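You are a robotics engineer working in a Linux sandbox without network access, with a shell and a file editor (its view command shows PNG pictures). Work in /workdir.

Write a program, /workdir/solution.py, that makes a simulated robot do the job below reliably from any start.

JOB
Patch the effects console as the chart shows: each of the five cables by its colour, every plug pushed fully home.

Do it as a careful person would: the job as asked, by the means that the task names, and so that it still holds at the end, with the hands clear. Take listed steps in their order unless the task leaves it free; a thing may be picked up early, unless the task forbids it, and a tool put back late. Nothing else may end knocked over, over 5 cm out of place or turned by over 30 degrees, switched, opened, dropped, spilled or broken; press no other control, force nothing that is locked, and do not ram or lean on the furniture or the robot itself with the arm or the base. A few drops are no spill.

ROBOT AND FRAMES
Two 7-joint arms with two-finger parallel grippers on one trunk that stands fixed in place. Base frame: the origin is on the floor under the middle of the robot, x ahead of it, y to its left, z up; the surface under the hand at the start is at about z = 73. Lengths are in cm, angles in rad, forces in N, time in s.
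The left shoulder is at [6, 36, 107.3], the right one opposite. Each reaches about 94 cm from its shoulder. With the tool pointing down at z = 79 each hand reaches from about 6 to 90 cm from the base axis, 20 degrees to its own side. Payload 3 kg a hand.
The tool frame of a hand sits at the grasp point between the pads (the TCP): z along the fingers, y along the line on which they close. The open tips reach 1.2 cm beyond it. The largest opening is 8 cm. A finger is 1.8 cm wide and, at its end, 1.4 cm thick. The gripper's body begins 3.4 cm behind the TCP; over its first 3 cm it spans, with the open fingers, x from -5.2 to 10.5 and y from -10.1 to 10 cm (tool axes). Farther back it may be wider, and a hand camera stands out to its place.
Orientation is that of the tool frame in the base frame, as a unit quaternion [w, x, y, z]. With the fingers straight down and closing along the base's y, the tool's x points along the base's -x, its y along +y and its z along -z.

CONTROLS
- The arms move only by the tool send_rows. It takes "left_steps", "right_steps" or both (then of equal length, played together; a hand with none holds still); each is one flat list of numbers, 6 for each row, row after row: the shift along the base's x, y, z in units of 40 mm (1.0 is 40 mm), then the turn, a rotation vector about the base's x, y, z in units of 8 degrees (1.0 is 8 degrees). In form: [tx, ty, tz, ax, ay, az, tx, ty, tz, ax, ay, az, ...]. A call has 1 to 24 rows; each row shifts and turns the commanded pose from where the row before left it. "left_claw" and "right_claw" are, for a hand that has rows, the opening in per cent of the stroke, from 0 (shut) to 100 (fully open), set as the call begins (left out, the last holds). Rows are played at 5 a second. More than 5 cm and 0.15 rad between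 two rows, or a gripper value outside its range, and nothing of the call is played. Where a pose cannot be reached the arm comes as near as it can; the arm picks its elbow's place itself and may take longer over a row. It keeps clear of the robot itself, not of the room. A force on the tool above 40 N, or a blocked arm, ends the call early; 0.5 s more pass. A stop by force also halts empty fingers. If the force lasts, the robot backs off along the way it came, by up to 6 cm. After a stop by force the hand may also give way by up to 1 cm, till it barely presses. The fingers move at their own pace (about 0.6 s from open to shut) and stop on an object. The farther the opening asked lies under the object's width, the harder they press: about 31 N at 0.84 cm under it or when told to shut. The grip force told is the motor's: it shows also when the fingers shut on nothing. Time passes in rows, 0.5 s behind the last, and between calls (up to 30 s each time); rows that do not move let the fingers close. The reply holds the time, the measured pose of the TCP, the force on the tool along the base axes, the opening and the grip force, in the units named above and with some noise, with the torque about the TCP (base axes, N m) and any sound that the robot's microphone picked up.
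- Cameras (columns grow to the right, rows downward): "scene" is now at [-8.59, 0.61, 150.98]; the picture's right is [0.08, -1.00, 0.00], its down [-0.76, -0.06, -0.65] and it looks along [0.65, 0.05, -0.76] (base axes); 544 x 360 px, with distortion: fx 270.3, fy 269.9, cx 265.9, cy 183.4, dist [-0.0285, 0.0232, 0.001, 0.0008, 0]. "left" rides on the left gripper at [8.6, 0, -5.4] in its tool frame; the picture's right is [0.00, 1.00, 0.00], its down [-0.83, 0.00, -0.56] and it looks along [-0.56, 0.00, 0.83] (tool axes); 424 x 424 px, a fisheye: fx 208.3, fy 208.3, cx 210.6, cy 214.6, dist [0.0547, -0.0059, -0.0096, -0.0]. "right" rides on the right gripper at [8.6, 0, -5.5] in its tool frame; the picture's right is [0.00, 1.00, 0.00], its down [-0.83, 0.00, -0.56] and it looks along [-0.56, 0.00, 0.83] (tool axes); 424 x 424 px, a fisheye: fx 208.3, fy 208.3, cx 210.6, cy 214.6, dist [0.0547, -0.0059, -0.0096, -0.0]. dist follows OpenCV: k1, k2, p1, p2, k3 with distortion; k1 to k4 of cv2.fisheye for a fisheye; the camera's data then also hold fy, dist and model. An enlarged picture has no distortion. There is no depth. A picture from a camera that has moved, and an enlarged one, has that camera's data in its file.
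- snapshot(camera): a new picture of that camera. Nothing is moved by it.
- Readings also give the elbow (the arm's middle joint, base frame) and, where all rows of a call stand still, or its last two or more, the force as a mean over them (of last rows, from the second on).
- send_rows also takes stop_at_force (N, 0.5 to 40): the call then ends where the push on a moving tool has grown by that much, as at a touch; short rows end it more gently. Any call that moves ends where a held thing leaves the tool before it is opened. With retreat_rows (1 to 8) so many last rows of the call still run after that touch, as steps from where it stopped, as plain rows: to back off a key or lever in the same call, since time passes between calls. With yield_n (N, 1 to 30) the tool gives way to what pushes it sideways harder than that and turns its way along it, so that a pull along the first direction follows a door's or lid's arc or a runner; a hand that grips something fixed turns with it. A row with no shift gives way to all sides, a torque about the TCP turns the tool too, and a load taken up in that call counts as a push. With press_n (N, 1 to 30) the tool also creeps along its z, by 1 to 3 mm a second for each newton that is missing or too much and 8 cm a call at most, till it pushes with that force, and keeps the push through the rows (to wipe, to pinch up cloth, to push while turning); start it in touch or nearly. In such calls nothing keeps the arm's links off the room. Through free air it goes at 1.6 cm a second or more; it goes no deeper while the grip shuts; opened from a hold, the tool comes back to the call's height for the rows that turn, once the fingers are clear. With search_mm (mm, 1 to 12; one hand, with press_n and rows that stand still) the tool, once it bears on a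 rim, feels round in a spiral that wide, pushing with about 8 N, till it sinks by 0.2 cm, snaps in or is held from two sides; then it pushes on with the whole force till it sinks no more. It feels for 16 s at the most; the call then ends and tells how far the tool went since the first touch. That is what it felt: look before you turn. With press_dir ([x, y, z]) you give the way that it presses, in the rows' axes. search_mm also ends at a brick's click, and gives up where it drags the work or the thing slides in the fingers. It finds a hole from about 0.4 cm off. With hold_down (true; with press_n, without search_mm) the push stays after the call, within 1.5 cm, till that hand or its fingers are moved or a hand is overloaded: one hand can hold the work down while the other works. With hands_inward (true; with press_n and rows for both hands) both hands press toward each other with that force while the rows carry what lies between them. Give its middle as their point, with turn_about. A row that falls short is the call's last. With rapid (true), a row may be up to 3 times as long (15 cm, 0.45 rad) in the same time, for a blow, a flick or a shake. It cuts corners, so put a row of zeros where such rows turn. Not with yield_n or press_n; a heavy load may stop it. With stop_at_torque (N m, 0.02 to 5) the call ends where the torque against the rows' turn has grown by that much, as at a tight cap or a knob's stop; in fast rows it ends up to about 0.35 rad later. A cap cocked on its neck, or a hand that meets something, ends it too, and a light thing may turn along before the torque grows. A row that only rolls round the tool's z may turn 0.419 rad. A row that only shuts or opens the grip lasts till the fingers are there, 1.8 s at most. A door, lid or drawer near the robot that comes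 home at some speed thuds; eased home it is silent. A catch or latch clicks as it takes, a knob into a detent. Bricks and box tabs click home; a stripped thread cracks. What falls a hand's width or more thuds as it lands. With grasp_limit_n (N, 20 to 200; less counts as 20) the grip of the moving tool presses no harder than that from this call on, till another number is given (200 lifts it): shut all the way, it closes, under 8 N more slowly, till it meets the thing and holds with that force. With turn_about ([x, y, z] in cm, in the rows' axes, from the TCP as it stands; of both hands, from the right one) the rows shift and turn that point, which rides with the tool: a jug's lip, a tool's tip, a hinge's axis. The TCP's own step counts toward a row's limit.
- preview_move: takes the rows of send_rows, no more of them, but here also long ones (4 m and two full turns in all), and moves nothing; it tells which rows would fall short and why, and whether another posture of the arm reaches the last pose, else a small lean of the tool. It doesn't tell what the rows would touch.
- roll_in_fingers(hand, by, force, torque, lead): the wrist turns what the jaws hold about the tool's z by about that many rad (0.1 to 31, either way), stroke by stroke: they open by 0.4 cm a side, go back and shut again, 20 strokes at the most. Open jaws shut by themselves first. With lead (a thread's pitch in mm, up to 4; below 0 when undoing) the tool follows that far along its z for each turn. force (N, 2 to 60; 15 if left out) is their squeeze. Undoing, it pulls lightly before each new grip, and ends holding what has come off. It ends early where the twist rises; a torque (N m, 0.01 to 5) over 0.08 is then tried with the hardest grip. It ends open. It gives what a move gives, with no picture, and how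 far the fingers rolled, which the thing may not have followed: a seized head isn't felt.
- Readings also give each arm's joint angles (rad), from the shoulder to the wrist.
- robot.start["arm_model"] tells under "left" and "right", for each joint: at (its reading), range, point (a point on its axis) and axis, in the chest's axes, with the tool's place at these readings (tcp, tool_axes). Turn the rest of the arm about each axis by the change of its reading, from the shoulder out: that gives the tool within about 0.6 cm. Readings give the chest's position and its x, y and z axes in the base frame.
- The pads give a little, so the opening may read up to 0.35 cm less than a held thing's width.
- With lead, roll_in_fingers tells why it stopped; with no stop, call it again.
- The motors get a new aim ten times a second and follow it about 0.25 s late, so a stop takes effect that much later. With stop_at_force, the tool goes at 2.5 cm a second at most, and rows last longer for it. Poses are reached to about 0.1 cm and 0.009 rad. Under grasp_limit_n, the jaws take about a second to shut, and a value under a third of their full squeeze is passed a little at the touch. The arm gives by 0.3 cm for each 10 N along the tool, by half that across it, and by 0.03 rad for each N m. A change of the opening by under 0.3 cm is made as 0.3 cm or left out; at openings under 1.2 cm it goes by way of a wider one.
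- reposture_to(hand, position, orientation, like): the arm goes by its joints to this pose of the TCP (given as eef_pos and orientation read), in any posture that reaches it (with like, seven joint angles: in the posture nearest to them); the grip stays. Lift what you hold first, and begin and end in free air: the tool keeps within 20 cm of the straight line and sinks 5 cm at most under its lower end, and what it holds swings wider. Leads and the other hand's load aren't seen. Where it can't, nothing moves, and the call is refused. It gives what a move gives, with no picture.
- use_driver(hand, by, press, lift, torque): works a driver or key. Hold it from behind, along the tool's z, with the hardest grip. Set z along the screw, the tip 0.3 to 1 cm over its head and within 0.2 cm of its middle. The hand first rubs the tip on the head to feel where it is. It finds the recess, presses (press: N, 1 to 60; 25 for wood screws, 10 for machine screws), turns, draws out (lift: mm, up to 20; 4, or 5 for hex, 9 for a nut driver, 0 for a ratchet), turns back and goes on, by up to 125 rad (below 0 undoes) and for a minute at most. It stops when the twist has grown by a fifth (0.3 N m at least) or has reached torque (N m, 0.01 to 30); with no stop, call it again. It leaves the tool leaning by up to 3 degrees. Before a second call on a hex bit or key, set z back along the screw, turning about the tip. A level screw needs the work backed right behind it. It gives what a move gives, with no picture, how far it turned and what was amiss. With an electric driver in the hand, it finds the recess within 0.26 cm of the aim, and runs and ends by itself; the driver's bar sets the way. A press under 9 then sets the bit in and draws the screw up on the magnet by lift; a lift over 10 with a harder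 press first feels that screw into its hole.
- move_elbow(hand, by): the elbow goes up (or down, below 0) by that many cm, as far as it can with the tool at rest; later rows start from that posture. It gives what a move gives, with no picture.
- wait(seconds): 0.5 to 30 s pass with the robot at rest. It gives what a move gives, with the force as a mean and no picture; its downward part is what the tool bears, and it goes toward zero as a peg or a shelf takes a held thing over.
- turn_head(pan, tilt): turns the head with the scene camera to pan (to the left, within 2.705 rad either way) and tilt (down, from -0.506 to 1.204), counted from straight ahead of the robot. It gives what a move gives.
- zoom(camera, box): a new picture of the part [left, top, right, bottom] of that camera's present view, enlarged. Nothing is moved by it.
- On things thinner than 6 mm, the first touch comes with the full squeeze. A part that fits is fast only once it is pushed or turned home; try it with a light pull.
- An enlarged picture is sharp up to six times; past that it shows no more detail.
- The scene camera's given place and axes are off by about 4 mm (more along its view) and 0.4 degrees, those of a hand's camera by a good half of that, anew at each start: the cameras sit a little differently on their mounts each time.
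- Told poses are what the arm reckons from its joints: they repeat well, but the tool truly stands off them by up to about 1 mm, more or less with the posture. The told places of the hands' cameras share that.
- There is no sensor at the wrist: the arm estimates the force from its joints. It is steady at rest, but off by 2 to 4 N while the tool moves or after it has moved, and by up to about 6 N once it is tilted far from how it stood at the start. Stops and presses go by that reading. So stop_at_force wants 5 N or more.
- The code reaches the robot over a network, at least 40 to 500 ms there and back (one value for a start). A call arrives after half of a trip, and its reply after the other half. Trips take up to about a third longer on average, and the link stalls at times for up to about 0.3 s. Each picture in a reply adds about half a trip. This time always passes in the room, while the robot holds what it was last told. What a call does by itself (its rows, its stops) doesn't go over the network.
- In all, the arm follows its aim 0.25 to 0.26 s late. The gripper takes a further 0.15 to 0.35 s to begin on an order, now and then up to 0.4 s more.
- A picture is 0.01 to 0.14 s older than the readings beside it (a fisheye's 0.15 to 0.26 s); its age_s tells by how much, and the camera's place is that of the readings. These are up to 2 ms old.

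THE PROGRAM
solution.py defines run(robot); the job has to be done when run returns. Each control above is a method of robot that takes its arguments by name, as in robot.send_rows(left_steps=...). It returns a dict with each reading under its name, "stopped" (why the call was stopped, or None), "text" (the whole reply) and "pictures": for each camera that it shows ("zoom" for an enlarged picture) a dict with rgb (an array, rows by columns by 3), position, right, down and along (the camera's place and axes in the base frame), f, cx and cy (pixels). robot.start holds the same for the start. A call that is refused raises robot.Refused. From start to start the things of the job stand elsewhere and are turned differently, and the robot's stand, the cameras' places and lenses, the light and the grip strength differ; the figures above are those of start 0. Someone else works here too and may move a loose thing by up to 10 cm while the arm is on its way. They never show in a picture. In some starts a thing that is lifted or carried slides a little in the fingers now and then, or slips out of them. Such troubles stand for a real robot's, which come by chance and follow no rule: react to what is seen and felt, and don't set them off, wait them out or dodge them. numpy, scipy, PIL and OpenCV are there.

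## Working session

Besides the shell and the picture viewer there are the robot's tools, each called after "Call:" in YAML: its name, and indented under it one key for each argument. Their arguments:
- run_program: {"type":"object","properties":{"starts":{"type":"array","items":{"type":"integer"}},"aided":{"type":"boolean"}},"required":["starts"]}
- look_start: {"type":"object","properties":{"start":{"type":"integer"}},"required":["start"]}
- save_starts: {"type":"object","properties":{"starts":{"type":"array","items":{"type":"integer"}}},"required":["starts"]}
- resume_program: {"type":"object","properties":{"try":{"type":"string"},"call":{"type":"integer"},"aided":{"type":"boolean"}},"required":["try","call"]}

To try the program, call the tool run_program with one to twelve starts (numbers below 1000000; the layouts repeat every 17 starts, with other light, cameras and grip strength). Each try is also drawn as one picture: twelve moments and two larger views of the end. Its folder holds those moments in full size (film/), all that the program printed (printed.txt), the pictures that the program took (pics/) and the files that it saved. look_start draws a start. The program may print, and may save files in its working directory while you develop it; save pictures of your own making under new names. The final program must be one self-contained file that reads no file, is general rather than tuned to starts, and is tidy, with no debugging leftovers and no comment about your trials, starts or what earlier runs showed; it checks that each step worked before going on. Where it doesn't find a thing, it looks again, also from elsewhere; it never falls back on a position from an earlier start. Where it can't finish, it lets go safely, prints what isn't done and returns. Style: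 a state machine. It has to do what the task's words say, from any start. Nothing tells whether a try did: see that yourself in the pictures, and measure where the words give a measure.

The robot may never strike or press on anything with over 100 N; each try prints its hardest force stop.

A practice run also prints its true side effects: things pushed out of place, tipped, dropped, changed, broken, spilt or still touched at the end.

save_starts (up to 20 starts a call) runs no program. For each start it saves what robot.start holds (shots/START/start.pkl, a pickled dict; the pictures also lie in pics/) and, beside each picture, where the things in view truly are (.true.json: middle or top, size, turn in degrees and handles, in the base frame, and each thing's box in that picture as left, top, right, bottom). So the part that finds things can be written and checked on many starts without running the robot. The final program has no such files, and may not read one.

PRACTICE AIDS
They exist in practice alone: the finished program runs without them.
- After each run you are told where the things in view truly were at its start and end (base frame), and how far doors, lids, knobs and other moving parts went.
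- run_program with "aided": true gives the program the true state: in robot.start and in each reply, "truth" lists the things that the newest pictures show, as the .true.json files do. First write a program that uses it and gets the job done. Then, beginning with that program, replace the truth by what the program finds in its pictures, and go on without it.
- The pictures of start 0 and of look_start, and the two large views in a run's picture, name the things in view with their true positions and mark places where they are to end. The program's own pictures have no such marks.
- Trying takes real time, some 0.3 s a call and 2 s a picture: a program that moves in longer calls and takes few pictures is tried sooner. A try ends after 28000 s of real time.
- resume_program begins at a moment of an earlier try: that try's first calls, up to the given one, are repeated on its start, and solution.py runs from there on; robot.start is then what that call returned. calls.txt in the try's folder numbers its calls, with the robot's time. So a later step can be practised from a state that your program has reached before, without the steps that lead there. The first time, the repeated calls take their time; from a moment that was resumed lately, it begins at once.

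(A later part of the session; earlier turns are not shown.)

```bash
cd /workdir; cat src/c_table.py src/d_held.py
```

```text
# ------------------------------------------------------------------- seeing plugs and cables

@dataclass(frozen=True, eq=False)
class Plug:
    colour: str
    centre: np.ndarray
    heading: float
    score: float

    def point(self, along):
        return self.centre + np.asarray(along, float)[..., None] * unit(self.heading)


def tint(rgb):
    red, green, blue = np.moveaxis(np.log(rgb + 8), -1, 0)
    return np.stack([red - green, blue - green, np.log(rgb.mean(-1) + 8)], -1)


def expected_tint(colour, wood):
    """A colour's tint against the given wood, in a picture that may be overexposed."""
    red, blue, brightness = np.moveaxis(np.exp(wood + np.float32(TINTS[colour])), -1, 0)
    rgb = np.stack([red, np.ones_like(red), blue], -1)
    return tint(np.minimum(rgb * (brightness / rgb.mean(-1))[..., None] - 8, 255)) - wood


def likeness(tints, colour, wood):
    """From 0 to 1: how much tints, taken against the wood's, look like a cable's."""
    weights = np.array([1, 1, 1 if colour == "white" else 0.25], np.float32)
    own, tints = expected_tint(colour, wood) * weights, tints * weights
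    strength = np.maximum(np.linalg.norm(own, axis=-1), 0.15)
    share = np.sum(tints * own, -1) / strength ** 2
    stray = np.linalg.norm(tints - share[..., None] * own, axis=-1) / strength
    return ramp(share, 0.3, 0.65) * ramp(stray / np.maximum(share, 0.3), 0.7, 0.4)


def console_hides(camera, console, points):
    """Which points have the console between them and the camera."""
    def in_frame(places):
        return np.stack([*console.local(places), places[..., 2]], -1)

    eye = in_frame(camera.position)
    rays = in_frame(points) - eye + 1e-9
    low = (np.array([-CONSOLE_HALF_WIDTH - 0.4, -CONSOLE_DEPTH - 0.4, TABLE]) - eye) / rays
    high = (np.array([CONSOLE_HALF_WIDTH + 0.4, 0.3, CONSOLE_TOP + 0.2]) - eye) / rays
    return np.minimum(low, high).max(-1) < np.minimum(np.maximum(low, high).min(-1), 1)


class TopView:
    """Pictures of the table redrawn as seen from above, with maps of what lies where."""
    STEP = 0.125

    def __init__(self, cameras, console, u_range, d_range):
        self.console, self.cameras = console, cameras
        self.us, self.ds = span(*u_range, self.STEP), span(*d_range, self.STEP)
        u, d = np.meshgrid(self.us, self.ds)
        self.points = console.point(u, d, TABLE + PLUG_RADIUS)
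        tints, wood = np.zeros((2, *self.points.shape), np.float32)
        best, self.wood = np.zeros(u.shape), np.zeros(3)
        for camera in cameras:
            hidden = console_hides(camera, console, self.points) | (d < WALL_D + 1)
            margin = camera.margin(self.points) * ~(hidden | camera.behind_fingers(self.points))
            if (margin > 0).any():
                own = tint(camera.sample(self.points))
                self.wood = np.median(own[margin > 0], 0)
                tints[margin > best] = own[margin > best] - self.wood
                wood[margin > best] = self.wood
                best = np.maximum(best, margin)
        self.seen = best > 0

        # Tints are taken against the wood nearby, which evens out shadows and glare.
        small = np.clip(tints[::4, ::4] * 90 + 140.5, 0, 255).astype(np.uint8)
        nearby = (cv2.medianBlur(small, 17).astype(np.float32) - 140) / 90
        nearby = cv2.resize(nearby, u.shape[::-1]) * self.seen[..., None]
        self.tints = tints - nearby
        self.colours = {colour: likeness(self.tints, colour, wood + nearby) for colour in TINTS}
        self.coloured = np.max(list(self.colours.values()), 0)
        self.dark = ramp(self.tints[..., 2], -0.55, -0.95) * (1 - self.coloured)
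        self.grey = ramp(self.tints[..., 1] - self.tints[..., 0], 0.15, 0.35) * (1 - self.coloured)
        self.clutter = blur(np.maximum(self.coloured, np.maximum(self.dark, self.grey)), 1.0)

    def at(self, image, points):
        u, d = self.console.local(points)
        return look_up(np.asarray(image, np.float32), (u - self.us[0]) / self.STEP,
                       (d - self.ds[0]) / self.STEP, cv2.BORDER_CONSTANT)

    def other_cables(self, colour):
        others = np.max([image for name, image in self.colours.items() if name != colour], 0)
        return blur(np.maximum(others - self.colours[colour], 0), 1.0)

    def plug_score(self, colour, bands, headings):
        """How much it looks as if plugs lay with their black band there, heading that way."""
        centres = bands - BAND_MIDDLE * unit(headings)

        def mean(image, ahead, left):
            return self.at(image, lay_out(centres, headings, patch(ahead, left))).mean(-1)

        own = self.colours[colour]
        front = mean(own, span(-1.0, 1.2, 0.44), span(-0.5, 0.5, 0.25))
        rear = mean(own, span(-3.5, -2.45, 0.35), span(-0.45, 0.45, 0.225))
        band = mean(self.dark, span(-2.03, -1.37, 0.22), span(-0.5, 0.5, 0.25))
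        pin = mean(self.grey - own, span(1.9, 3.5, 0.32), [-0.15, 0.15])
        tail = mean(own, span(-4.8, -3.8, 0.5), [-0.15, 0.15])
        beside = mean(own, span(-3.0, 1.2, 0.6), [-0.85, 0.85])
        return (0.35 * front + 0.2 * rear + 0.25 * band + 0.12 * pin + 0.08 * tail
                - 0.15 * beside) * ramp(np.minimum(np.minimum(front, rear), band), 0.0, 0.2)

    def find_plugs(self, colour, seated_bands=()):
        """The plugs of one colour that lie on the table, the clearest first."""
        own = self.colours[colour]
        promise = blur(self.dark, 0.35 / self.STEP) * blur(own, 0.9 / self.STEP)
        peaks = (promise == cv2.dilate(promise, np.ones((7, 7)))) & (promise > 0.025)
        spots = self.points[peaks][np.argsort(-promise[peaks])[:12]]
        plugs = []
        for band in spots:
            heading = 0.0
            for shifts, turns in ((span(-0.3, 0.3, 0.3), span(-180, 170, 10)),
                                  (span(-0.3, 0.3, 0.1), span(-9, 9, 3)),
                                  (span(-0.09, 0.09, 0.03), span(-2, 2, 1))):
                x, y, turn = combinations(shifts, shifts, turns * DEGREE)
                bands = band + np.stack([x, y, 0 * x], 1)
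                scores = self.plug_score(colour, bands, heading + turn)
                top = scores > scores.max() - 0.004
                top &= np.abs(turn - turn[scores.argmax()]) < 11 * DEGREE
                band, heading = bands[top].mean(0), wrap(heading + turn[top].mean())
            centre = band - BAND_MIDDLE * unit(heading)
            plugs.append(Plug(colour, centre, heading, float(scores.max())))
        taken = [camera.cast(band, self.points[0, 0], UP)
                 for camera in self.cameras for band in seated_bands]
        kept = []
        for plug in sorted(plugs, key=lambda plug: -plug.score):
            if plug.score > 0.45 and all(apart(plug.point(BAND_MIDDLE), band) > 0.9 for band in taken):
                kept.append(plug)
                taken.append(plug.point(BAND_MIDDLE))
        return kept

    def follow_cable(self, plug, length):
        """Places along the plug's cable from its rear on, 1 cm apart, also under other cables."""
        own = blur(np.maximum(self.colours[plug.colour], 0.4 * self.coloured), 1.0)
        places = np.array([[plug.point(PLUG_REAR)]])
        headings, bends, scores = np.array([plug.heading]), np.zeros(1), np.zeros(1)
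        for _ in range(length):
            parent, bend = combinations(np.arange(len(scores)), span(-28, 28, 4) * DEGREE)
            heading = headings[parent] + bend
            on_cable = self.at(own, lay_out(places[parent, -1], heading,
                                            patch([-1, -0.67, -0.33], [-0.08, 0.08]))).mean(-1)
            scores = scores[parent] + on_cable - 0.5 * bend ** 2 - 2 * (bend - bends[parent]) ** 2
            place = places[parent, -1] - unit(heading)
            order = np.argsort(-scores)
            cells = np.round(np.c_[place[:, :2] / 0.08, heading / (5 * DEGREE)])[order]
            keep = order[np.sort(np.unique(cells, axis=0, return_index=True)[1])[:120]]
            places = np.hstack([places[parent], place[:, None]])[keep]
            headings, bends, scores = heading[keep], bend[keep], scores[keep]
        return places[0]

    def whole_cable(self, plugs):
        """Places along a cable from its one plug to the other."""
        there, back = (self.follow_cable(plug, CABLE_LENGTH // 2 + 5) for plug in plugs)
        i, j = combinations(np.arange(len(there)), np.arange(len(back)))
        joint = np.argmin(apart(there[i], back[j]) + 0.3 * np.abs(i + j - CABLE_LENGTH))
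        return np.vstack([there[:i[joint]], back[j[joint]::-1]])

    def twist(self, left, right, paths):
        """By how many half turns two cables are wound round each other.

        Their paths go from the left plug to the right one. A positive twist is undone by lifting
        a plug over to the right.
        """
        on_top = blur(self.colours[left] - self.colours[right], 1.0)
        starts, steps = paths[left][:-1, None], np.diff(paths[left], axis=0)[:, None]
        offsets, other_steps = paths[right][:-1] - starts, np.diff(paths[right], axis=0)
        sines = np.cross(steps, other_steps)[..., 2] + 1e-9
        share, other_share = (np.cross(offsets, s)[..., 2] / sines for s in (other_steps, steps))
        crossing = np.maximum(np.abs(share - 0.5), np.abs(other_share - 0.5)) < 0.5
        leads = self.at(on_top, starts + np.clip(share, 0, 1)[..., None] * steps)
        self.last = list((starts + share[..., None] * steps)[crossing])
        return int(np.sign(leads * sines)[crossing].sum())


def plug_edges(reach):
    """Pairs of points on either side of a plug's edges, as (along, left, up) from its band."""
    def ring(along, radius, angles):
        along, radius, angles = np.broadcast_arrays(along, radius, np.multiply(angles, DEGREE))
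        return np.stack([along - BAND_MIDDLE, radius * np.sin(angles),
                         radius * np.cos(angles)], -1)

    def across(along, radius, step):
        arc = span(-50, 50, 12.5)
        return [ring(along - step, radius, arc), ring(along + step, radius, arc)]

    def outline(alongs, radii):
        sides = np.repeat([-84, 84], len(alongs))
        alongs, radii = np.tile(alongs, 2), np.tile(radii, 2)
        return [ring(alongs, radii - 0.6 * reach, sides), ring(alongs, radii + 0.6 * reach, sides)]

    return {"band": np.hstack([across(PLUG_BAND[0], 0.69, reach),
                               across(PLUG_BAND[1], 0.69, -reach)]),
            "rings": np.hstack([[across(along, 0.31, side * 0.2)[0], across(along, 0.31, 0)[0]]
                                for along in PLUG_RINGS for side in (-1, 1)]),
            "collar": np.array(across(PLUG_COLLAR, 0.67, 1.5 * reach)),
            "rear": np.array(outline([-4.0, -3.75, -3.5, -3.15, -2.95, -2.75],
                                     [0.485, 0.545, 0.61, 0.67, 0.67, 0.67])),
            "front": np.array(outline([0.7, 0.9, 1.1, 2.7, 3.0, 3.3], [0.67] * 3 + [0.31] * 3))}


@dataclass(frozen=True, eq=False)
class HeldPlug:
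    """A plug as seen between the fingers."""
    colour: str
    centre: np.ndarray
    heading: float
    pitch: float

    def point(self, along):
        return self.centre + along * (np.cos(self.pitch) * unit(self.heading)
                                      + np.sin(self.pitch) * UP)


def fit_held_plug(camera, centre, heading, wood):
    """The plug between the fingers, looked for around its expected pose, or None."""
    colours = np.log(blur(camera.rgb, 0.8) + 8)
    value = colours.max(-1)
    expected = centre + BAND_MIDDLE * unit(heading)
    sight = (expected - camera.position) / np.linalg.norm(expected - camera.position)
    directions = np.array([unit(heading), unit(heading + np.pi / 2), sight])

    def contrasts(poses, reach):
        turns = Rotation.from_euler("yz", poses[:, 3:] * [-1, 1] + [0, heading]).as_matrix()
        bands = expected + poses[:, :3] @ directions
        found = {}
        for name, pairs in plug_edges(reach).items():
            points = bands[:, None, None] + np.einsum("nij,pkj->npki", turns, pairs)
            if name in ("band", "rings"):
                step = -np.diff(camera.sample(points, value), axis=1)[:, 0]
            else:
                step = np.diff(camera.sample(points, colours), axis=1)[:, 0]
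                step = np.linalg.norm(step, axis=-1)
            found[name] = np.tanh(step / {"rings": 0.4, "band": 1.2}.get(name, 0.6)).mean(-1)
        return found

    rounds = ((0.14, (1.8, 0.1), (0.56, 0.08), (0, 1), (0, 1), (0, 1)),
              (0.09, (0.2, 0.05), (0.05, 0.05), (1.0, 0.125), (30, 1.5), (0, 1)),
              (0.05, (0.04, 0.02), (0.04, 0.02), (0.2, 0.1), (2, 1), (2, 1)),
              (0.04, (0.02, 0.01), (0.01, 0.01), (0.12, 0.04), (1.2, 0.4), (0.5, 0.5)))
    pose = np.zeros(5)
    for reach, *grids in rounds:
        steps = np.stack(combinations(*[span(-limit, limit, step) for limit, step in grids]), 1)
        poses = pose + steps * [1, 1, 1, DEGREE, DEGREE]
        found = contrasts(poses, reach)
        scores = (2 * found["band"] + found["rear"] + 0.7 * found["collar"] + 0.5 * found["front"]
                  + 0.6 * found["rings"] - 0.1 * poses[:, 2] ** 2 - 0.3 * np.abs(poses[:, 3]))
        best = scores.argmax()
        pose = poses[best]
    fit_held_plug.last = (pose, {k: v[best] for k, v in found.items()})
    if found["band"][best] < 0.28 or found["rear"][best] < 0.15:
        return None

    plug = HeldPlug("", expected + pose[:3] @ directions, heading + pose[4], pose[3])
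    boot = np.array([plug.point(along) + up * UP + left * directions[1]
                     for along in span(-1.6, -0.8, 0.1)
                     for up, left in ((0.6, 0), (0.45, -0.4), (0.45, 0.4))])
    own = np.median(tint(camera.sample(boot)), 0) - wood
    colour = min(TINTS, key=lambda name: np.linalg.norm((own - expected_tint(name, wood))[:2]))
    return replace(plug, colour=colour, centre=plug.point(-BAND_MIDDLE))
```

```bash
cd /workdir; cat src/e_arm.py src/f_plan.py
```

```text
# ---------------------------------------------------------------------------- moving the arms

SIDES = {"left": 1, "right": -1}
FINGERS_DOWN = Rotation.from_rotvec([0, np.pi, 0])
REST_POSTURE = [-0.27, -0.55, 0.0, 2.59, 0.0, 1.1, -0.27]
STIFFNESS = 67.0
SNAG_FORCE = 10.0
FINGER_THICKNESS = 1.45
# The lowest parts of a hand above its fingers, as (ahead, left, up) from the grasp point.
HAND_UNDERSIDE = np.array([(*p, 3.4) for p in patch(span(-3.2, 3.2, 1.6), span(-10.1, 10.1, 1.01))]
                          + [(*p, 3.4) for p in patch([5.2], [-1.3, 0, 1.3])]
                          + [(*p, 4.3) for p in patch([-11, -9, -7.5], [-2, 0, 2])])


class Hindered(Exception):
    """A move did not get where it was to go."""


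@dataclass(frozen=True, eq=False)
class Pose:
    """A hand's grasp point, the way that it faces and how far it leans back from upright."""
    position: np.ndarray
    heading: float
    tilt: float

    @property
    def frame(self):
        return Rotation.from_euler("yz", [-self.tilt, self.heading])

    def shifted(self, offset):
        return replace(self, position=self.position + offset)

    def at(self, z):
        return replace(self, position=at_height(self.position, z))


def fingertip_drop(tilt):
    """How far the fingers reach below the grasp point."""
    return 1.2 * np.cos(tilt) + 0.9 * np.abs(np.sin(tilt))


class Link:
    """The robot, with its latest readings and the sounds heard so far."""

    def __init__(self, robot):
        self.robot, self.readings, self.snaps = robot, robot.start, 0

    def call(self, control, **arguments):
        reply = getattr(self.robot, control)(**arguments)
        self.snaps += "snap" in str(reply.get("heard"))
        if "left_eef_pos" in reply:
            self.readings = reply
        return reply

    def snapshot(self, camera, shift=0.0):
        return Camera(self.call("snapshot", camera=camera)["pictures"][camera], shift)

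    def zoom(self, camera, box, shift=0.0):
        return Camera(self.call("zoom", camera=camera, box=box)["pictures"]["zoom"], shift)


class Hand:
    def __init__(self, link, name):
        self.link, self.name, self.side = link, name, SIDES[name]
        self.shoulder = np.array([6, 36 * self.side, 107.3])
        self.rest = Pose(np.array([42, 46 * self.side, 108.0]), 0.0, 0.0)

    def reading(self, name):
        return self.link.readings.get(f"{self.name}_{name}")

    def bearing(self, position):
        x, y, _ = position - self.shoulder
        return np.arctan2(y, x)

    @property
    def rotation(self):
        return Rotation.from_quat(np.roll(self.reading("orientation"), -1))

    @property
    def pose(self):
        position = np.array(self.reading("eef_pos"))
        x, y, z = self.rotation.apply([-1, 0, 0])
        by_wrist = self.bearing(position) + self.side * self.reading("joint angles")[-1]
        return Pose(position, by_wrist + wrap(np.arctan2(y, x) - by_wrist), np.arcsin(z))

    @property
    def force(self):
        return np.array(self.reading("mean force") or self.reading("contact_force"))

    @property
    def width(self):
        return self.reading("width")

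    def within_wrist_range(self, pose):
        """The pose with its heading counted so that the wrist can turn there."""
        middle = self.bearing(pose.position) - self.side * 49 * DEGREE
        return replace(pose, heading=middle + wrap(pose.heading - middle))

    def reaches(self, pose):
        axis = pose.frame.apply(UP)
        to_wrist = pose.position + 20.7 * axis - self.shoulder
        along = to_wrist @ axis
        return np.hypot(along, np.linalg.norm(to_wrist - along * axis) - 8.8) < 68.5

    def send(self, rows, opening=None, **options):
        """Plays rows of (shift, turn) and tells why they were stopped, if they were."""
        scale = np.repeat([1 / 4.0, 1 / (8 * DEGREE)], 3)
        if opening is not None:
            options[f"{self.name}_claw"] = float(opening / 8.0 * 100)
        for first in range(0, len(rows), 24):
            steps = np.array(rows[first:first + 24]) * scale
            options[f"{self.name}_steps"] = steps.ravel().tolist()
            stopped = self.link.call("send_rows", **options)["stopped"]
            if stopped:
                return stopped
        return None

    def rows_through(self, poses, step):
        rows, start, rotation = [], self.pose, self.rotation
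        for pose in map(self.within_wrist_range, poses):
            shift, turn, lean = (pose.position - start.position, pose.heading - start.heading,
                                 pose.tilt - start.tilt)
            count = int(max(np.linalg.norm(shift) / step,
                            np.hypot(turn, lean) / min(0.05 * step, 0.12))) + 1
            for share in np.arange(1, count + 1) / count:
                following = Pose(pose.position, start.heading + share * turn,
                                 start.tilt + share * lean).frame * FINGERS_DOWN
                rows.append(np.r_[shift / count, (following * rotation.inv()).as_rotvec()])
                rotation = following
            start = pose
        return rows + [np.zeros(6)]

    def move(self, *poses, step=4.0, opening=None, **options):
        """Goes through the poses at `step` cm a row."""
        for _ in range(3):
            stopped = self.send(self.rows_through(poses, step), opening, **options)
            if stopped:
                raise Hindered(stopped)
            if np.linalg.norm(self.pose.position - poses[-1].position) < 0.4:
                return
            poses = poses[-1:]
        raise Hindered(f"the {self.name} hand does not reach {np.round(poses[-1].position)}")

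    def move_warily(self, *poses, opening=None):
        """A move that ends at once where a cable holds the hand back."""
        self.move(*poses, step=2.0, opening=opening, stop_at_force=SNAG_FORCE)

    def feel_toward(self, pose, force):
        """Goes slowly toward the pose till it touches, and tells how far it stayed off."""
        self.send(self.rows_through([pose], 0.3), stop_at_force=force)
        return np.linalg.norm(self.pose.position - pose.position)

    def nudge(self, shift):
        """A small step of the aim, under load too, with a pause to read the force."""
        stopped = self.send([np.r_[shift, 0, 0, 0], np.zeros(6), np.zeros(6)])
        if stopped:
            raise Hindered(stopped)

    def bear_down(self, force, ahead):
        """Presses on what lies just below, without pulling at it; tells whether that went well."""
        try:
            self.nudge(np.zeros(3))
            idle = self.force
            for _ in range(12):
                pull, load = (self.force - idle) @ ahead, (self.force - idle)[2]
                if load > force - 3:
                    break
                down = min(0.18 if load < 3 else 0.35, 2 * (force - load) / STIFFNESS)
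                self.nudge(-down * UP - 0.5 * (0.2 * load - pull) / STIFFNESS * ahead)
        except Hindered:
            return False
        return True

    def set_opening(self, opening):
        self.send([np.zeros(6)], opening)

    def go_to_rest(self):
        """Goes out of the head camera's view and sets the elbow upright, for it tends to drift."""
        pose = self.pose
        if np.linalg.norm(pose.position - self.rest.position) > 1:
            high = pose.shifted([-3, 0, 0]).at(max(pose.position[2], CONSOLE_TOP + 8))
            self.move(high, high.shifted([-4, 0, 5]), self.rest)
        if abs(self.reading("joint angles")[2]) > 0.12:
            self.link.call("reposture_to", hand=self.name, position=self.rest.position.tolist(),
                           orientation=[0, 0, 1, 0], like=REST_POSTURE)

    def snapshot(self):
        return self.link.snapshot(self.name)

    def zoom_on_grip(self):
        """A close look at what the fingers hold and at what lies just ahead of it."""
        start = self.link.robot.start
        tool = Rotation.from_quat(np.roll(start[f"{self.name}_orientation"], -1))
        picture = start["pictures"][self.name]
        aim = start[f"{self.name}_eef_pos"] + tool.apply([-1, 0, 1])
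        column, row = Camera(picture).project(aim)
        half = 0.3 * picture["f"]
        box = [column - half, row - 1.15 * half, column + half, row + 0.85 * half]
        return self.link.zoom(self.name, [int(edge) for edge in box])


# --------------------------------------------------------------------------- planning a move

TILTS = np.array([10, 4, 18]) * DEGREE
GRIP_BEHIND = 1.3
CARRY_Z = SOCKET_Z + 2.6


@dataclass(frozen=True, eq=False)
class Grasp:
    hand: Hand
    pose: Pose
    opening: float
    behind: float               # how far behind the plug's middle
    draw_back: float = 0.0      # how far to pull the plug out from under another cable

    @property
    def on_cable(self):
        return self.behind > -PLUG_REAR


@dataclass(frozen=True, eq=False)
class Task:
    """A plug to be put into a socket or, with no socket, to be laid down near `spot`."""
    plug: Plug
    socket: int = None
    spot: tuple = None


class Table:
    """What a survey has shown: the console, the plugs in its sockets and those lying about."""

    def __init__(self, view, chart, seats):
        self.view, self.console, self.chart, self.seats = view, view.console, chart, seats
        self.open_sockets = {colour: [index for index in pair if index not in seats]
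                             for colour, pair in chart.items()}
        self.plugs = {}
        for colour, sockets in self.open_sockets.items():
            found = view.find_plugs(colour, self.seated_bands()) if sockets else []
            self.plugs[colour] = sorted(found[:len(sockets)], key=self.u)

    def seated_bands(self):
        return [self.console.socket(index, PLUG_TIP - PIN_LENGTH - BAND_MIDDLE + gap) + 0.6 * UP
                for index, gap in self.seats.items()]

    def u(self, plug):
        return float(self.console.local(plug.point(-GRIP_BEHIND))[0])

    def d(self, plug):
        return float(self.console.local(plug.point(-GRIP_BEHIND))[1])

    def middle(self, colour):
        return np.mean([self.u(plug) for plug in self.plugs[colour]])

    def missing(self):
        return [colour for colour, sockets in self.open_sockets.items()
                if len(self.plugs[colour]) < len(sockets)]

    def hand_is_clear(self, pose, opening):
        """Whether a hand there keeps off the console, its plugs, the chart and the wall."""
        fingers = [(*p, -1.2) for p in patch([-0.9, 0.9], np.array([-1, 1]) * (opening / 2 + 2.0))]
        points = pose.position + pose.frame.apply(np.vstack([HAND_UNDERSIDE, fingers]))
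        (u, d), z = self.console.local(points), points[:, 2]
        hits = (self.console.distance(points) < 0.8) & (z < CONSOLE_TOP + 0.5)
        hits |= d < np.where(np.abs(u) < CONSOLE_HALF_WIDTH + 2, CHART_D, WALL_D) + 1.5
        for index, gap in self.seats.items():
            hits |= ((np.abs(u - SOCKET_U[index]) < 1.2) & (d < 6.2 + gap)
                     & (z < SOCKET_Z + PLUG_RADIUS + 0.15))
        return not hits.any()

    def home_pose(self, socket, behind, tilt):
        position = self.console.socket(socket, PLUG_TIP - PIN_LENGTH + behind) + 0.75 * UP
        return Pose(position, self.console.heading, tilt)

    # Choosing what to do next.

    def waiting_cables(self, previous):
        """In their turn: one is finished before another is begun, from the middle outward."""
        return sorted((colour for colour, plugs in self.plugs.items() if plugs), key=lambda colour: (
            colour in self.missing(), len(self.open_sockets[colour]), colour != previous,
            abs(self.middle(colour))))

    def tasks_to_clear(self, plugs, side, limit):
        """The next move, if any, toward having these plugs beyond a limit, still in their order."""
        tasks = []
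        for plug in sorted(plugs, key=lambda plug: side * self.u(plug)):
            if self.d(plug) > 2 and side * self.u(plug) < limit:
                tasks = [Task(plug, spot=(side * (limit + 2), np.clip(self.d(plug), 12, 16)))]
                limit += 6.5
        return tasks

    def tasks_to_untangle(self):
        """The next move, if any, toward parting two loose cables that are wound together."""
        loose = sorted((colour for colour, plugs in self.plugs.items() if len(plugs) == 2),
                       key=self.middle)
        paths = {colour: self.view.whole_cable(self.plugs[colour]) for colour in loose}
        for left, right in itertools.combinations(loose, 2):
            twist = self.view.twist(left, right, paths)
            inner = self.plugs[left][1], self.plugs[right][0]
            crossed_over = self.u(inner[0]) > self.u(inner[1])
            if twist != 0 and twist % 2 == crossed_over:
                side = np.sign(twist)
                mover, other = sorted(inner, key=lambda plug: side * self.u(plug))
                edge = side * self.u(other)
                beyond = [plug for plugs in self.plugs.values() for plug in plugs
                          if side * self.u(plug) > edge]
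                return (self.tasks_to_clear(beyond, side, edge + 4.5 + 5.5 * min(abs(twist), 2))
                        or [Task(mover, spot=(side * (edge + 5.5), np.clip(self.d(other), 12, 16)))])
        return []

    def tasks_to_make_room(self, colour):
        """Moves for other plugs that lie where this cable is to hang."""
        tasks = []
        for side, socket in zip((-1, 1), self.chart[colour]):
            others = [plug for other, plugs in self.plugs.items() for plug in plugs
                      if side * (self.middle(other) - self.middle(colour)) > 0]
            tasks += self.tasks_to_clear(others, side, side * SOCKET_U[socket] + 6.0)
        return tasks

    def tasks_for(self, colour):
        """What may be done next for this cable, the most fitting first."""
        plugs, sockets = self.plugs[colour], self.open_sockets[colour]
        beside = [plug for plug in plugs
                  if self.d(plug) < 4 and abs(self.u(plug)) > CONSOLE_HALF_WIDTH]
        if beside:
            return [Task(plug, spot=(self.u(plug), 12.0))
                    for plug in sorted(beside, key=lambda plug: abs(self.u(plug)))]
        if len(plugs) == 1:
            socket = min(sockets, key=lambda index: abs(SOCKET_U[index] - self.u(plugs[0])))
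            return [Task(plugs[0], socket)]
        # The plug that moves away from its partner goes first, so that the cable is not twisted.
        spreads = [self.u(plugs[1]) - SOCKET_U[sockets[0]], SOCKET_U[sockets[1]] - self.u(plugs[0])]
        return [Task(plugs[k], sockets[k]) for k in np.argsort(spreads)[::-1]
                if spreads[k] >= min(max(spreads), 9)]

    def halfway(self, task):
        """A move that brings a plug nearer when it cannot go into its socket in one go."""
        u = self.u(task.plug)
        way = np.clip(u, *(SOCKET_U[task.socket] + [-18, 18])) - u
        return Task(task.plug, spot=(u + np.clip(way, -8, 8), 14.0))

    # Choosing where to take hold and where to lay down.

    def ways_to_hold(self, view, plug, by_cable):
        """(cost, place, heading, opening, behind, half the width between the fingers)."""
        for behind, turn, room in itertools.product(span(0.5, 2.5, 0.4), span(-36, 36, 12) * DEGREE,
                                                    (1.5, 0.9)):
            width = 2 * PLUG_RADIUS / np.cos(turn) + 1.8 * abs(np.tan(turn))
            cost = abs(behind - GRIP_BEHIND) + 4 * abs(turn) + (1.5 - room)
            yield cost, plug.point(-behind), plug.heading + turn, width + room, behind, width / 2
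        if not by_cable:
            return
        path = view.follow_cable(plug, 13)
        for back, turn in itertools.product(range(1, 12), (0, -25 * DEGREE, 25 * DEGREE)):
            x, y, _ = path[back - 1] - path[back + 1]
            if view.at(view.colours[plug.colour], path[back - 1:back + 2]).min() > 0.5:
                width = 0.5 / np.cos(turn) + 1.8 * abs(np.tan(turn))
                cost = 6 + 0.4 * abs(back - 2) + 4 * abs(turn)
                yield (cost, path[back], np.arctan2(y, x) + turn, width + 1.4, back - PLUG_REAR,
                       width / 2)

    def plan_grasp(self, view, task, hands, failures, crowding):
        """The best way to take the task's plug, or None.

        The fingers never close around a cable of another colour; how much else may lie under
        them is given by `crowding`.
        """
        def total_cost(way):
            return way[0] + 3 * sum(np.exp(-apart(way[1], place) ** 2) for place in failures)

        plug, foreign = task.plug, view.other_cables(task.plug.colour)
        beside_pin = lay_out(plug.centre, plug.heading, patch(span(0, 4, 0.2), [-1, 1]))
        draw_back = 4.5 * (view.at(foreign, beside_pin).max() > 0.5)
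        goal_u = task.spot[0] if task.socket is None else SOCKET_U[task.socket] + 4
        hands = sorted(hands, key=lambda hand: hand.side * goal_u)
        in_the_way = view.clutter + ~view.seen
        for way in sorted(self.ways_to_hold(view, plug, task.socket is None), key=total_cost):
            _, place, heading, opening, behind, half_width = way
            if total_cost(way) > 7 and task.socket is not None:
                return None

            def most(image, ahead, inner):
                beside = np.linspace(half_width + inner, opening / 2 + FINGER_THICKNESS + 0.1, 12)
                footprint = patch(span(-1, ahead, 0.2), np.r_[beside, -beside])
                return view.at(image, lay_out(place, heading, footprint)).max()

            if most(in_the_way, 1.0, 0.45) > crowding or most(foreign, 1.8, 0.1) > 0.4:
                continue
            for tilt, hand in itertools.product(TILTS, hands):
                clearance = 0.08 if behind > -PLUG_REAR else 0.16
                pose = Pose(place, heading, tilt).at(TABLE + clearance + fingertip_drop(tilt))
                goal = pose if task.socket is None else self.home_pose(task.socket, behind, tilt)
                if hand.reaches(pose) and hand.reaches(goal) and self.hand_is_clear(pose, opening):
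                    return Grasp(hand, pose, opening, behind, draw_back)
        return None

    def plan_laying(self, plug, grasp, spot):
        """The hand's pose that lays the plug on a free place near the spot, beside its partner."""
        u, d = combinations(spot[0] + span(-14, 14, 1), span(9, 25, 1))
        places = self.console.point(u, d, TABLE + PLUG_RADIUS)
        headings = np.full(len(u), self.console.heading)
        others = np.maximum(self.view.clutter - 0.8 * self.view.colours[plug.colour], 0)
        shortfall = (spot[0] - u) * np.sign(round(spot[0] - self.u(plug)))
        cost = np.abs(u - spot[0]) + 2 * np.maximum(shortfall - 1, 0) + 0.5 * np.abs(d - spot[1])
        for weight, area in ((40, patch(span(-3, 5.5, 0.5), span(-3.2, 3.2, 0.4))),
                             (100, patch(span(-1.5, 2.1, 0.3), span(-3, 3, 0.3))),
                             (60, patch(span(-3, 5.5, 0.25), span(-0.8, 0.8, 0.4)))):
            cost += weight * self.view.at(others, lay_out(places, headings, area)).mean(-1)

        # A loose partner may have been dragged toward where the hand is now.
        hand_u = self.console.local(grasp.hand.pose.position)[0]
        partners = [(self.u(other), np.clip(self.u(other), hand_u - 16, hand_u + 16), 4.5)
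                    for other in self.plugs[plug.colour] if other is not plug]
        for index in set(self.chart[plug.colour]) & set(self.seats):
            partners.append((SOCKET_U[index], SOCKET_U[index], 6.0))
            slack = (CABLE_LENGTH - 7 - max(grasp.behind, -PLUG_REAR)
                     - np.hypot(u - SOCKET_U[index], d + grasp.behind - 5))
            cost += 20 * np.maximum(-slack, 0)
        for was_at, is_at, least in partners:
            cost += 4 * np.maximum(least - (u - is_at) * np.sign(self.u(plug) - was_at), 0)
        for best in np.argsort(cost):
            position = self.console.point(u[best], d[best] + grasp.behind - GRIP_BEHIND,
                                          grasp.pose.position[2] + 0.05)
            pose = Pose(position, self.console.heading, grasp.pose.tilt)
            if grasp.hand.reaches(pose) and self.hand_is_clear(pose, 2.4):
                return pose
        return grasp.pose

    def plan_braces(self, hand, socket):
        """Poses in which that hand can hold the console down, clear of the one at the socket."""
        for tilt, d in ((18 * DEGREE, -2.3), (32 * DEGREE, -1.9)):
            for spacing in span(22, 44, 2):
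                u = np.clip(SOCKET_U[socket] - hand.side * spacing, -23.5, 23.5)
                pose = Pose(self.console.point(u, d, CONSOLE_TOP + fingertip_drop(tilt)),
                            self.console.heading, tilt)
                if abs(u - SOCKET_U[socket]) > 21 and hand.reaches(pose):
                    yield pose
                    break
```

```bash
cd /workdir; cat src/g_job.py
```

```text
# -------------------------------------------------------------------------- the state machine

MOST_PICKS = 60
MOST_MISHAPS = 25
MOST_PRESSES = 4
MOST_UNTANGLING = 14
BRACE_FORCE = 30.0
PUSH_FORCE = 33.0
ON_THE_RIM = 2.1        # a pin that is held up farther than this from home has missed its hole
# Offsets (right, up) of the aim, in turn. The first allows for the hand's sag as it pushes.
PROBES = [(0, 0.07), (0, 0.2), (0, -0.07), (0.12, 0.07), (-0.12, 0.07), (0, 0.33), (0, -0.2)]
# Steps (right, up) that free a pin that is wedged in its hole.
WIGGLES = 0.15 * np.array([(0, 1), (0, 1), (0, -2), (0, -1), (0, -1), (0, 2),
                           (1, 0), (1, 0), (-2, 0), (-1, 0), (-1, 0), (2, 0)])


class State(Enum):
    FIND_CONSOLE = auto()
    READ_CHART = auto()
    CALIBRATE = auto()
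    SURVEY = auto()
    SEARCH = auto()
    CHOOSE = auto()
    HOVER = auto()
    GRASP = auto()
    CHECK_GRIP = auto()
    LEVEL = auto()
    LAY_DOWN = auto()
    CARRY = auto()
    BRACE = auto()
    ENTER = auto()
    PUSH = auto()
    GET_BEHIND = auto()
    PRESS_HOME = auto()
    RELEASE = auto()
    UNHOOK = auto()
    RECOVER = auto()
    GIVE_UP = auto()
    DONE = auto()


class Patching:
    """Each state is the method of the same name; it returns the state that follows."""

    def __init__(self, robot):
        self.link = Link(robot)
        self.hands = [Hand(self.link, name) for name in SIDES]
        self.head, self.head_shift = None, 0.0
        self.console = self.looks = self.chart = self.table = None
        self.seats = {}             # socket: how far short of home its plug looks
        self.snapped = set()        # sockets whose plug was heard to snap home
        self.presses = Counter()    # socket: how often its plug was pressed from behind
        self.failures = []          # places where taking hold went wrong
        self.doubted = []           # places where a hand's camera did not confirm a plug
        self.picks = self.mishaps = self.untangling = 0
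        self.tries = Counter()      # state: how often it was entered for the present plug
        self.colour = self.task = self.hold = self.wood = None
        self.target = self.home = self.idle_force = self.released_at = None

    def run(self):
        state = State.FIND_CONSOLE
        while state is not State.DONE:
            self.tries[state] += 1
            try:
                state = getattr(self, state.name.lower())()
            except (Hindered, self.link.robot.Refused) as trouble:
                print(f"{state.name}: {trouble}")
                self.mishaps += 1
                if state is State.GIVE_UP:
                    return
                state = State.RECOVER if self.mishaps < MOST_MISHAPS else State.GIVE_UP

    @property
    def hand(self):
        return self.hold.hand

    @property
    def helper(self):
        return next(hand for hand in self.hands if hand is not self.hand)

    # Looking.

    def head_zoom(self, u_range, d_range, z_range):
        corners = self.console.point(*combinations(u_range, d_range, z_range))
        box = self.head.box_around(corners - self.head_shift)
        return self.link.zoom("scene", box, self.head_shift)

    def look_at_console(self):
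        """A close picture of the console, or None. Updates its pose, for it may be moved."""
        for from_scratch in (False, True):
            guess = self.console
            if from_scratch or guess is None:
                self.head = self.link.snapshot("scene")
                guess = find_console(Camera(self.head.data, self.head_shift))
                if guess is None:
                    return None
            self.console = guess
            camera = self.head_zoom((-28, 28), (-8, 10), (TABLE, CONSOLE_TOP))
            console = fit_console(camera, guess, self.looks)
            if console is not None:
                self.console = console
                return camera
        return None

    def find_console(self):
        for hand in self.hands:
            hand.go_to_rest()
        for pan, tilt in ((None, None), (0.0, 0.75), (0.5, 0.75), (-0.5, 0.75)):
            if pan is not None:
                self.link.call("turn_head", pan=pan, tilt=tilt)
                self.console = None
            camera = self.look_at_console()
            if camera is not None:
                self.looks = self.looks or remember_looks(camera, self.console)
                return State.READ_CHART if self.chart is None else State.SURVEY
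        return State.GIVE_UP

    def read_chart(self):
        for half_width, top in ((28, 42), (22, 38), (40, 50)):
            camera = self.head_zoom((-half_width, half_width), (WALL_D,),
                                    (CONSOLE_TOP + 10, CONSOLE_TOP + top))
            self.chart = read_chart(camera, self.console)
            if self.chart is not None:
                return State.CALIBRATE
            self.link.call("turn_head", pan=self.link.readings["head pan, tilt"][0], tilt=0.7)
            self.console = None
            if self.look_at_console() is None:
                break
        return State.GIVE_UP

    def calibrate(self):
        """Shifts the head camera's place so that it sees the console where the hands do."""
        seen = []
        for hand in self.hands:
            pose = Pose(self.console.point(-8 * hand.side, 10, CONSOLE_TOP + 5),
                        self.console.heading, TILTS[0])
            hand.move(pose.shifted(8 * UP), pose, opening=0)
            seen.append(fit_console(hand.snapshot(), self.console, self.looks))
            hand.go_to_rest()
        shifts = [at_height(console.origin - self.console.origin, 0) for console in seen if console]
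        if shifts:
            self.head_shift = self.head_shift + np.mean(shifts, 0)
        return State.SURVEY

    def survey(self):
        for hand in self.hands:
            hand.go_to_rest()
        self.hold = None
        camera = self.look_at_console()
        if camera is None:
            self.mishaps += 1
            return State.FIND_CONSOLE if self.mishaps < MOST_MISHAPS else State.GIVE_UP
        for index in list(self.seats):
            gap = measure_seat(camera, self.console, index)
            if gap is not None:
                self.seats[index] = gap
            elif find_socket(camera, self.console, index, 0.3)[1] > 0.55:
                del self.seats[index]
                self.snapped.discard(index)
        self.table = self.table_from([self.head_zoom(u_range, (-6, 33), (TABLE,))
                                      for u_range in ((-52, 2), (-2, 52))])
        return State.SEARCH if self.table.missing() else State.CHOOSE

    def table_from(self, cameras):
        return Table(TopView(cameras, self.console, (-56, 56), (-12, 38)), self.chart, self.seats)

    def search(self):
        """Looks for missing plugs from above, with the hand cameras."""
        cameras = []
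        for hand in self.hands:
            for u in (-40, -14):
                pose = Pose(self.console.point(u * hand.side, 7, TABLE + 22),
                            self.console.heading, TILTS[0])
                if hand.reaches(pose):
                    hand.move(pose)
                    cameras.append(hand.snapshot())
            hand.go_to_rest()
        table = self.table_from(cameras)
        if len(table.missing()) < len(self.table.missing()):
            self.table = table
        return State.CHOOSE

    # Deciding.

    def is_home(self, socket):
        """A plug is home when it has snapped in, or looks so after being pressed again and again."""
        if socket in self.snapped:
            return self.seats[socket] < 0.5
        return self.presses[socket] >= MOST_PRESSES and self.seats[socket] < 0.1

    def choose(self):
        table = self.table
        short = [socket for socket in self.seats if not self.is_home(socket)]
        if not short and not any(table.open_sockets.values()):
            print("All five cables are patched.")
            return State.DONE
        self.picks += 1
        self.tries.clear()
        if self.picks > MOST_PICKS:
            return State.GIVE_UP
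        for socket in short:
            if self.presses[socket] < MOST_PRESSES:
                self.task = Task(None, socket)
                return State.GET_BEHIND
        begun = any(len(plugs) == 1 == len(table.open_sockets[colour])
                    for colour, plugs in table.plugs.items())
        if not begun and self.untangling < MOST_UNTANGLING:
            if self.take_on(table.view, table.tasks_to_untangle(), self.hands):
                self.untangling += 1
                return State.HOVER
        for self.colour in table.waiting_cables(self.colour):
            tasks = table.tasks_for(self.colour)
            tasks += [table.halfway(task) for task in tasks if task.socket is not None]
            if len(table.open_sockets[self.colour]) == 2:
                tasks = table.tasks_to_make_room(self.colour) + tasks
            if self.take_on(table.view, tasks, self.hands):
                return State.HOVER
        return State.GIVE_UP

    def take_on(self, view, tasks, hands):
        """Takes on the first task whose plug can be gripped, freely if possible."""
        for crowding, task in itertools.product((0.4, np.inf), tasks):
            hold = self.table.plan_grasp(view, task, hands, self.failures, crowding)
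            if hold is not None:
                self.task, self.hold = task, hold
                return True
        return False

    # Taking a plug.

    def hover(self):
        """Finds the plug anew from close above and plans the grasp on that picture."""
        hand, planned, plug = self.hand, self.hold.pose, self.task.plug
        band = plug.point(BAND_MIDDLE)
        middle = at_height((planned.position + band) / 2,
                           CONSOLE_TOP + 3.6 + 0.3 * apart(planned.position, band))
        poses = [replace(planned, position=middle + ahead * unit(planned.heading))
                 for ahead in span(-4, 4, 2)[::-1]]
        pose = next((pose for pose in poses
                     if hand.reaches(pose) and self.table.hand_is_clear(pose, 3)),
                    planned.at(middle[2]))
        hand.move(pose.shifted(6 * UP), pose, opening=self.hold.opening)
        u, d = self.console.local(middle)
        view = TopView([hand.snapshot()], self.console, (u - 16, u + 16), (d - 16, d + 16))
        self.wood = view.wood
        near = [other for other in view.find_plugs(plug.colour, self.table.seated_bands())
                if apart(other.point(BAND_MIDDLE), band) < 2.5
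                and abs(wrap(other.heading - plug.heading)) < 60 * DEGREE]
        if not near:
            # Where only the head camera makes the plug out, and does so again, that has to do.
            again = any(apart(band, place) < 0.7 for place in self.doubted)
            self.doubted.append(band)
            return State.GRASP if again else State.SURVEY
        found = min(near, key=lambda other: apart(other.centre, plug.centre) - 2 * other.score)
        tasks = [replace(self.task, plug=found)]
        if self.task.socket is not None:
            tasks.append(self.table.halfway(tasks[0]))
        if not self.take_on(view, tasks, [hand]):
            self.failures.append(planned.position)
            return State.SURVEY
        self.task = replace(self.task, plug=plug)
        return State.GRASP

    def grasp(self):
        hand, hold = self.hand, self.hold
        hand.move(hold.pose.at(hand.pose.position[2]), hold.pose.shifted(2.4 * UP), step=2.5,
                  opening=hold.opening)
        if hand.feel_toward(hold.pose, 8) < 0.3:
            hand.set_opening(0)
            if (0.12 < hand.width < 0.75) if hold.on_cable else (1.05 < hand.width < 1.55):
                low = hold.pose.shifted(1.2 * UP - hold.draw_back * unit(hold.pose.heading))
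                hand.move_warily(hold.pose.shifted(1.2 * UP), low, low.at(CARRY_Z))
                return State.LAY_DOWN if self.task.socket is None else State.CHECK_GRIP
        self.failures.append(hold.pose.position)
        return State.RELEASE

    def look_at_grip(self):
        """A picture of the fingers, and the plug in them if it is held fit for plugging in."""
        pose, camera = self.hand.pose, self.hand.zoom_on_grip()
        expected = pose.position + self.hold.behind * unit(pose.heading) - 0.75 * UP
        held = fit_held_plug(camera, expected, pose.heading, self.wood)
        fit = (held is not None and held.colour == self.task.plug.colour
               and -2 * DEGREE < pose.tilt - held.pitch < 24 * DEGREE
               and (abs(held.pitch) < 5 * DEGREE or self.tries[State.LEVEL] > 0))
        return camera, held if fit else None

    def check_grip(self):
        return State.CARRY if self.look_at_grip()[1] else State.LEVEL

    def set_down(self):
        """Brings the held plug down on a free place of the table."""
        hand, here = self.hand, self.hand.pose
        u, d = self.console.local(here.position)
        pose = self.table.plan_laying(self.task.plug, self.hold, self.task.spot or (u, max(d, 12)))
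        hand.move_warily(*self.way_out(), pose.at(CARRY_Z), pose.shifted(3 * UP))
        hand.feel_toward(pose, 12)

    def way_out(self):
        """Poses that take what the hand holds far enough from the console to be turned."""
        pose = self.hand.pose
        tip_d = self.console.local(pose.position)[1] - self.hold.behind - PLUG_TIP
        back = pose.shifted(-max(2.5 - tip_d, 0) * self.console.inward)
        return [back, back.at(CARRY_Z)]

    def level(self):
        """A plug that has swung round in the fingers is set straight against the table."""
        self.unbrace()
        if self.tries[State.LEVEL] > 2:
            self.failures.append(self.hold.pose.position)
            return State.LAY_DOWN
        tilt = min(TILTS)
        if self.hand.reaches(self.table.home_pose(self.task.socket, self.hold.behind, tilt)):
            pose = replace(self.hold.pose, tilt=tilt).at(TABLE + fingertip_drop(tilt))
            self.hold = replace(self.hold, pose=pose)
        self.set_down()
        self.hand.move_warily(self.hand.pose.at(CARRY_Z))
        return State.CHECK_GRIP

    def lay_down(self):
        self.unbrace()
        self.set_down()
        return State.RELEASE

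    # Putting it into its socket.

    def measure_console(self):
        """Measures the console with the hand's own camera, from higher up if need be."""
        for _ in range(2):
            camera = self.hand.snapshot()
            self.target = fit_console(camera, self.console, self.looks)
            if self.target is not None:
                return camera
            self.hand.move_warily(self.hand.pose.shifted(3 * UP))
        raise Hindered("the console is not where it was")

    def carry(self):
        home = self.table.home_pose(self.task.socket, self.hold.behind, self.hold.pose.tilt)
        self.hand.move_warily(*self.way_out(),
                              home.shifted(3 * UP - (PIN_LENGTH + 4) * self.console.inward))
        self.measure_console()
        return State.BRACE if self.aim() else State.LEVEL

    def aim(self, close=False):
        """Works out the hand's pose with the plug level and home; tells if it is held well."""
        camera, held = self.look_at_grip()
        if held is None:
            return False
        pose, hole = self.hand.pose, self.target.socket(self.task.socket)
        if close:
            seen, score = find_socket(camera, self.target, self.task.socket, 0.5)
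            hole = seen if score > 0.25 else hole
        tip = pose.frame.inv().apply(held.point(PLUG_TIP) - pose.position)
        level = Pose(hole + PIN_LENGTH * self.target.inward, self.target.heading,
                     pose.tilt - held.pitch)
        self.home = level.shifted(-level.frame.apply(tip))
        return True

    def brace(self):
        """The other hand holds the console down, for a plug takes enough force to shove it."""
        helper, inward = self.helper, self.console.inward
        for pose in self.table.plan_braces(helper, self.task.socket):
            near = pose.shifted(1.2 * UP - 3 * inward)
            helper.move(near.shifted(12 * UP - 4 * inward), near.shifted(1.5 * UP), opening=0)
            helper.move(near, step=1.0)
            if (helper.feel_toward(pose.shifted(0.7 * UP), 8) < 0.3
                    and helper.feel_toward(pose.shifted(0.15 * UP), 8) < 0.3):
                if any(helper.bear_down(BRACE_FORCE, inward) for _ in range(2)):
                    break
            helper.move(near, step=1.0)
        return State.PRESS_HOME if self.task.plug is None else State.ENTER

    def unbrace(self):
        helper = self.helper
        if helper.pose.position[2] < CONSOLE_TOP + 4:
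            helper.send([np.r_[0.4 * UP, 0, 0, 0]] * 5)
        helper.go_to_rest()

    def short(self):
        return (self.home.position - self.hand.pose.position) @ self.target.inward

    def advance(self, until, most_force, wiggles, line=None):
        """Pushes in step by step till a snap or that far short of home; tells if it got there.

        The hand keeps to the line through the given place until the pin is in its hole, and
        gives way sideways from then on. Where the force allowed is not enough, it wiggles.
        """
        hand, inward, wiggles = self.hand, self.target.inward, list(wiggles)
        for _ in range(80):
            force = hand.force - self.idle_force
            push, short = -force @ inward, self.short()
            if self.task.socket in self.snapped or short < until:
                return True
            if (push > 9 and short > ON_THE_RIM) or (push > most_force and not wiggles):
                break
            if push > most_force:
                right, up = wiggles.pop(0)
                self.step_in(right * self.target.right + up * UP)
                continue
            if line is not None and push < 4 and short > 1.8:
                sideways = 0.4 * (line - hand.pose.position)
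            else:
                sideways = 0.01 * np.clip(force - 0.15 * push * UP + push * inward, -6, 6)
            step = 0.25 if push < 7 and short > 1.0 else 0.12 if push < 22 else 0.07
            self.step_in(sideways + (step - sideways @ inward) * inward)
        return False

    def step_in(self, shift):
        snaps = self.link.snaps
        try:
            self.hand.nudge(shift)
        finally:
            if self.link.snaps > snaps:
                self.snapped.add(self.task.socket)
                self.seats[self.task.socket] = 0.0

    def ease_off(self):
        self.step_in((self.hand.force - self.idle_force) / STIFFNESS)

    def enter(self):
        hand, inward = self.hand, self.target.inward
        if self.tries[State.ENTER] > len(PROBES):
            self.failures.append(self.hold.pose.position)
            return State.LAY_DOWN
        hand.move(self.home.shifted(-(PIN_LENGTH + 1.5) * inward), step=1.0,
                  stop_at_force=SNAG_FORCE)
        if not self.aim(close=True):
            return State.LEVEL
        right, up = PROBES[self.tries[State.ENTER] - 1]
        start = self.home.shifted(right * self.target.right + up * UP - (PIN_LENGTH + 0.5) * inward)
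        hand.move(start, step=0.3)
        hand.nudge(0.6 * (start.position - hand.pose.position))
        self.idle_force = hand.force
        self.advance(1.1, 15, WIGGLES, line=start.position)
        if self.short() < ON_THE_RIM:
            self.seats.setdefault(self.task.socket, self.short())
            return State.PUSH
        self.ease_off()
        hand.nudge(-(PIN_LENGTH + 0.5 - self.short()) * inward)
        return State.ENTER

    def push(self):
        self.advance(1.1, 23, WIGGLES)
        self.advance(-0.6, PUSH_FORCE, WIGGLES[:6] / 3)
        self.ease_off()
        return State.RELEASE

    def get_behind(self):
        """Sets the fingers behind a plug that is not home, where they cannot slip along it."""
        socket = self.task.socket
        self.presses[socket] += 1
        self.snapped.discard(socket)
        hands = sorted(self.hands, key=lambda hand: hand.side * (SOCKET_U[socket] + 4))
        poses = [self.table.home_pose(socket, GRIP_BEHIND + 1, tilt) for tilt in TILTS]
        self.hold = next((Grasp(hand, pose, 2.3, GRIP_BEHIND + 1)
                          for pose in poses for hand in hands if hand.reaches(pose)), None)
        if self.hold is None:
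            return State.CHOOSE
        hand, pose = self.hand, self.hold.pose
        above = pose.shifted(5 * UP - 2 * self.console.inward)
        hand.move(above.shifted(8 * UP), above, opening=self.hold.opening)
        gap = measure_seat(self.measure_console(), self.target, socket)
        gap, inward = self.seats[socket] if gap is None else gap, self.target.inward
        pose = pose.shifted(self.target.socket(socket) - self.console.socket(socket) - 0.2 * UP)
        place = pose.shifted(-gap * inward)
        hand.move(place.shifted(4 * UP), place.shifted(2.4 * UP), step=1.5)
        if hand.feel_toward(place, 8) > 0.4:
            return State.RELEASE
        hand.set_opening(0)
        if hand.width < 1.0:
            del self.seats[socket]
            return State.RELEASE
        hand.set_opening(2.0)
        self.home = pose.shifted((PLUG_REAR + self.hold.behind - 0.9) * inward)
        hand.move(self.home.shifted(-(gap + 0.6) * inward), step=0.8)
        hand.set_opening(0.6)
        return State.BRACE

    def press_home(self):
        self.hand.nudge(np.zeros(3))
        self.idle_force = self.hand.force
        self.advance(-1.0, PUSH_FORCE, WIGGLES[:6] / 3)
        self.ease_off()
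        return State.RELEASE

    def release(self):
        """Lets go and lifts the hand so high that a cable caught on it would be felt."""
        hand = self.hand
        hand.set_opening(max(min(hand.width + 1.15, 2.6), self.hold.opening - 0.6))
        self.released_at = hand.pose
        if not self.rises_freely():
            return State.UNHOOK
        self.unbrace()
        return State.SURVEY

    def rises_freely(self):
        pose = self.hand.pose
        high = pose.shifted(-4 * self.console.inward).at(SOCKET_Z + 19)
        try:
            self.hand.move_warily(pose.shifted(2 * UP))
            self.hand.move_warily(pose.shifted(3.5 * UP), high, opening=max(self.hand.width, 3.6))
        except Hindered:
            return False
        return True

    # When things go wrong.

    def unhook(self):
        """Goes back down to slacken a cable that has caught on a finger, and twists free."""
        hand, attempt = self.hand, self.tries[State.UNHOOK]
        if attempt > 6:
            return State.GIVE_UP
        self.unbrace()
        low = self.released_at.shifted(2.5 * UP - 3 * self.console.inward)
        hand.move(low, step=1.5, opening=6, stop_at_force=20)
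        side = (-1) ** attempt
        turned = replace(low, heading=low.heading + side * 20 * DEGREE * ((attempt + 1) // 2))
        hand.move(turned.shifted(2 * side * self.console.right + 2 * UP), step=1.5,
                  stop_at_force=20)
        return State.SURVEY if self.rises_freely() else State.UNHOOK

    def recover(self):
        if self.hold is None:
            return State.FIND_CONSOLE if self.chart is None else State.SURVEY
        hand = self.hand
        self.failures.append(self.hold.pose.position)
        holding = 0.12 < hand.width < 1.6 and hand.reading("finger_force") > 10
        if holding and self.task.socket not in self.seats and self.tries[State.RECOVER] < 4:
            if self.tries[State.LAY_DOWN] == 0:
                return State.LAY_DOWN
            back = self.hold.pose.shifted(0.1 * UP)
            if self.tries[State.RECOVER] < 3:
                hand.move(hand.pose.at(CARRY_Z), back.at(CARRY_Z), back.shifted(3 * UP), step=2.0,
                          stop_at_force=1.5 * SNAG_FORCE)
            hand.feel_toward(hand.pose.at(back.position[2]), 8)
        return State.RELEASE if hand.pose.position[2] < CONSOLE_TOP + 8 else State.SURVEY

    def give_up(self):
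        if self.chart is None:
            print("Not done: the console or its chart was not found, so nothing is patched.")
        for colour, sockets in (self.chart or {}).items():
            for socket in sockets:
                if socket not in self.seats or not self.is_home(socket):
                    print(f"Not done: the {colour} plug is not home in socket {socket + 1}.")
        if self.hold is not None:
            self.unbrace()
            if self.release() is State.UNHOOK:
                return State.DONE
        for hand in self.hands:
            hand.go_to_rest()
        return State.DONE


def run(robot):
    Patching(robot).run()
```

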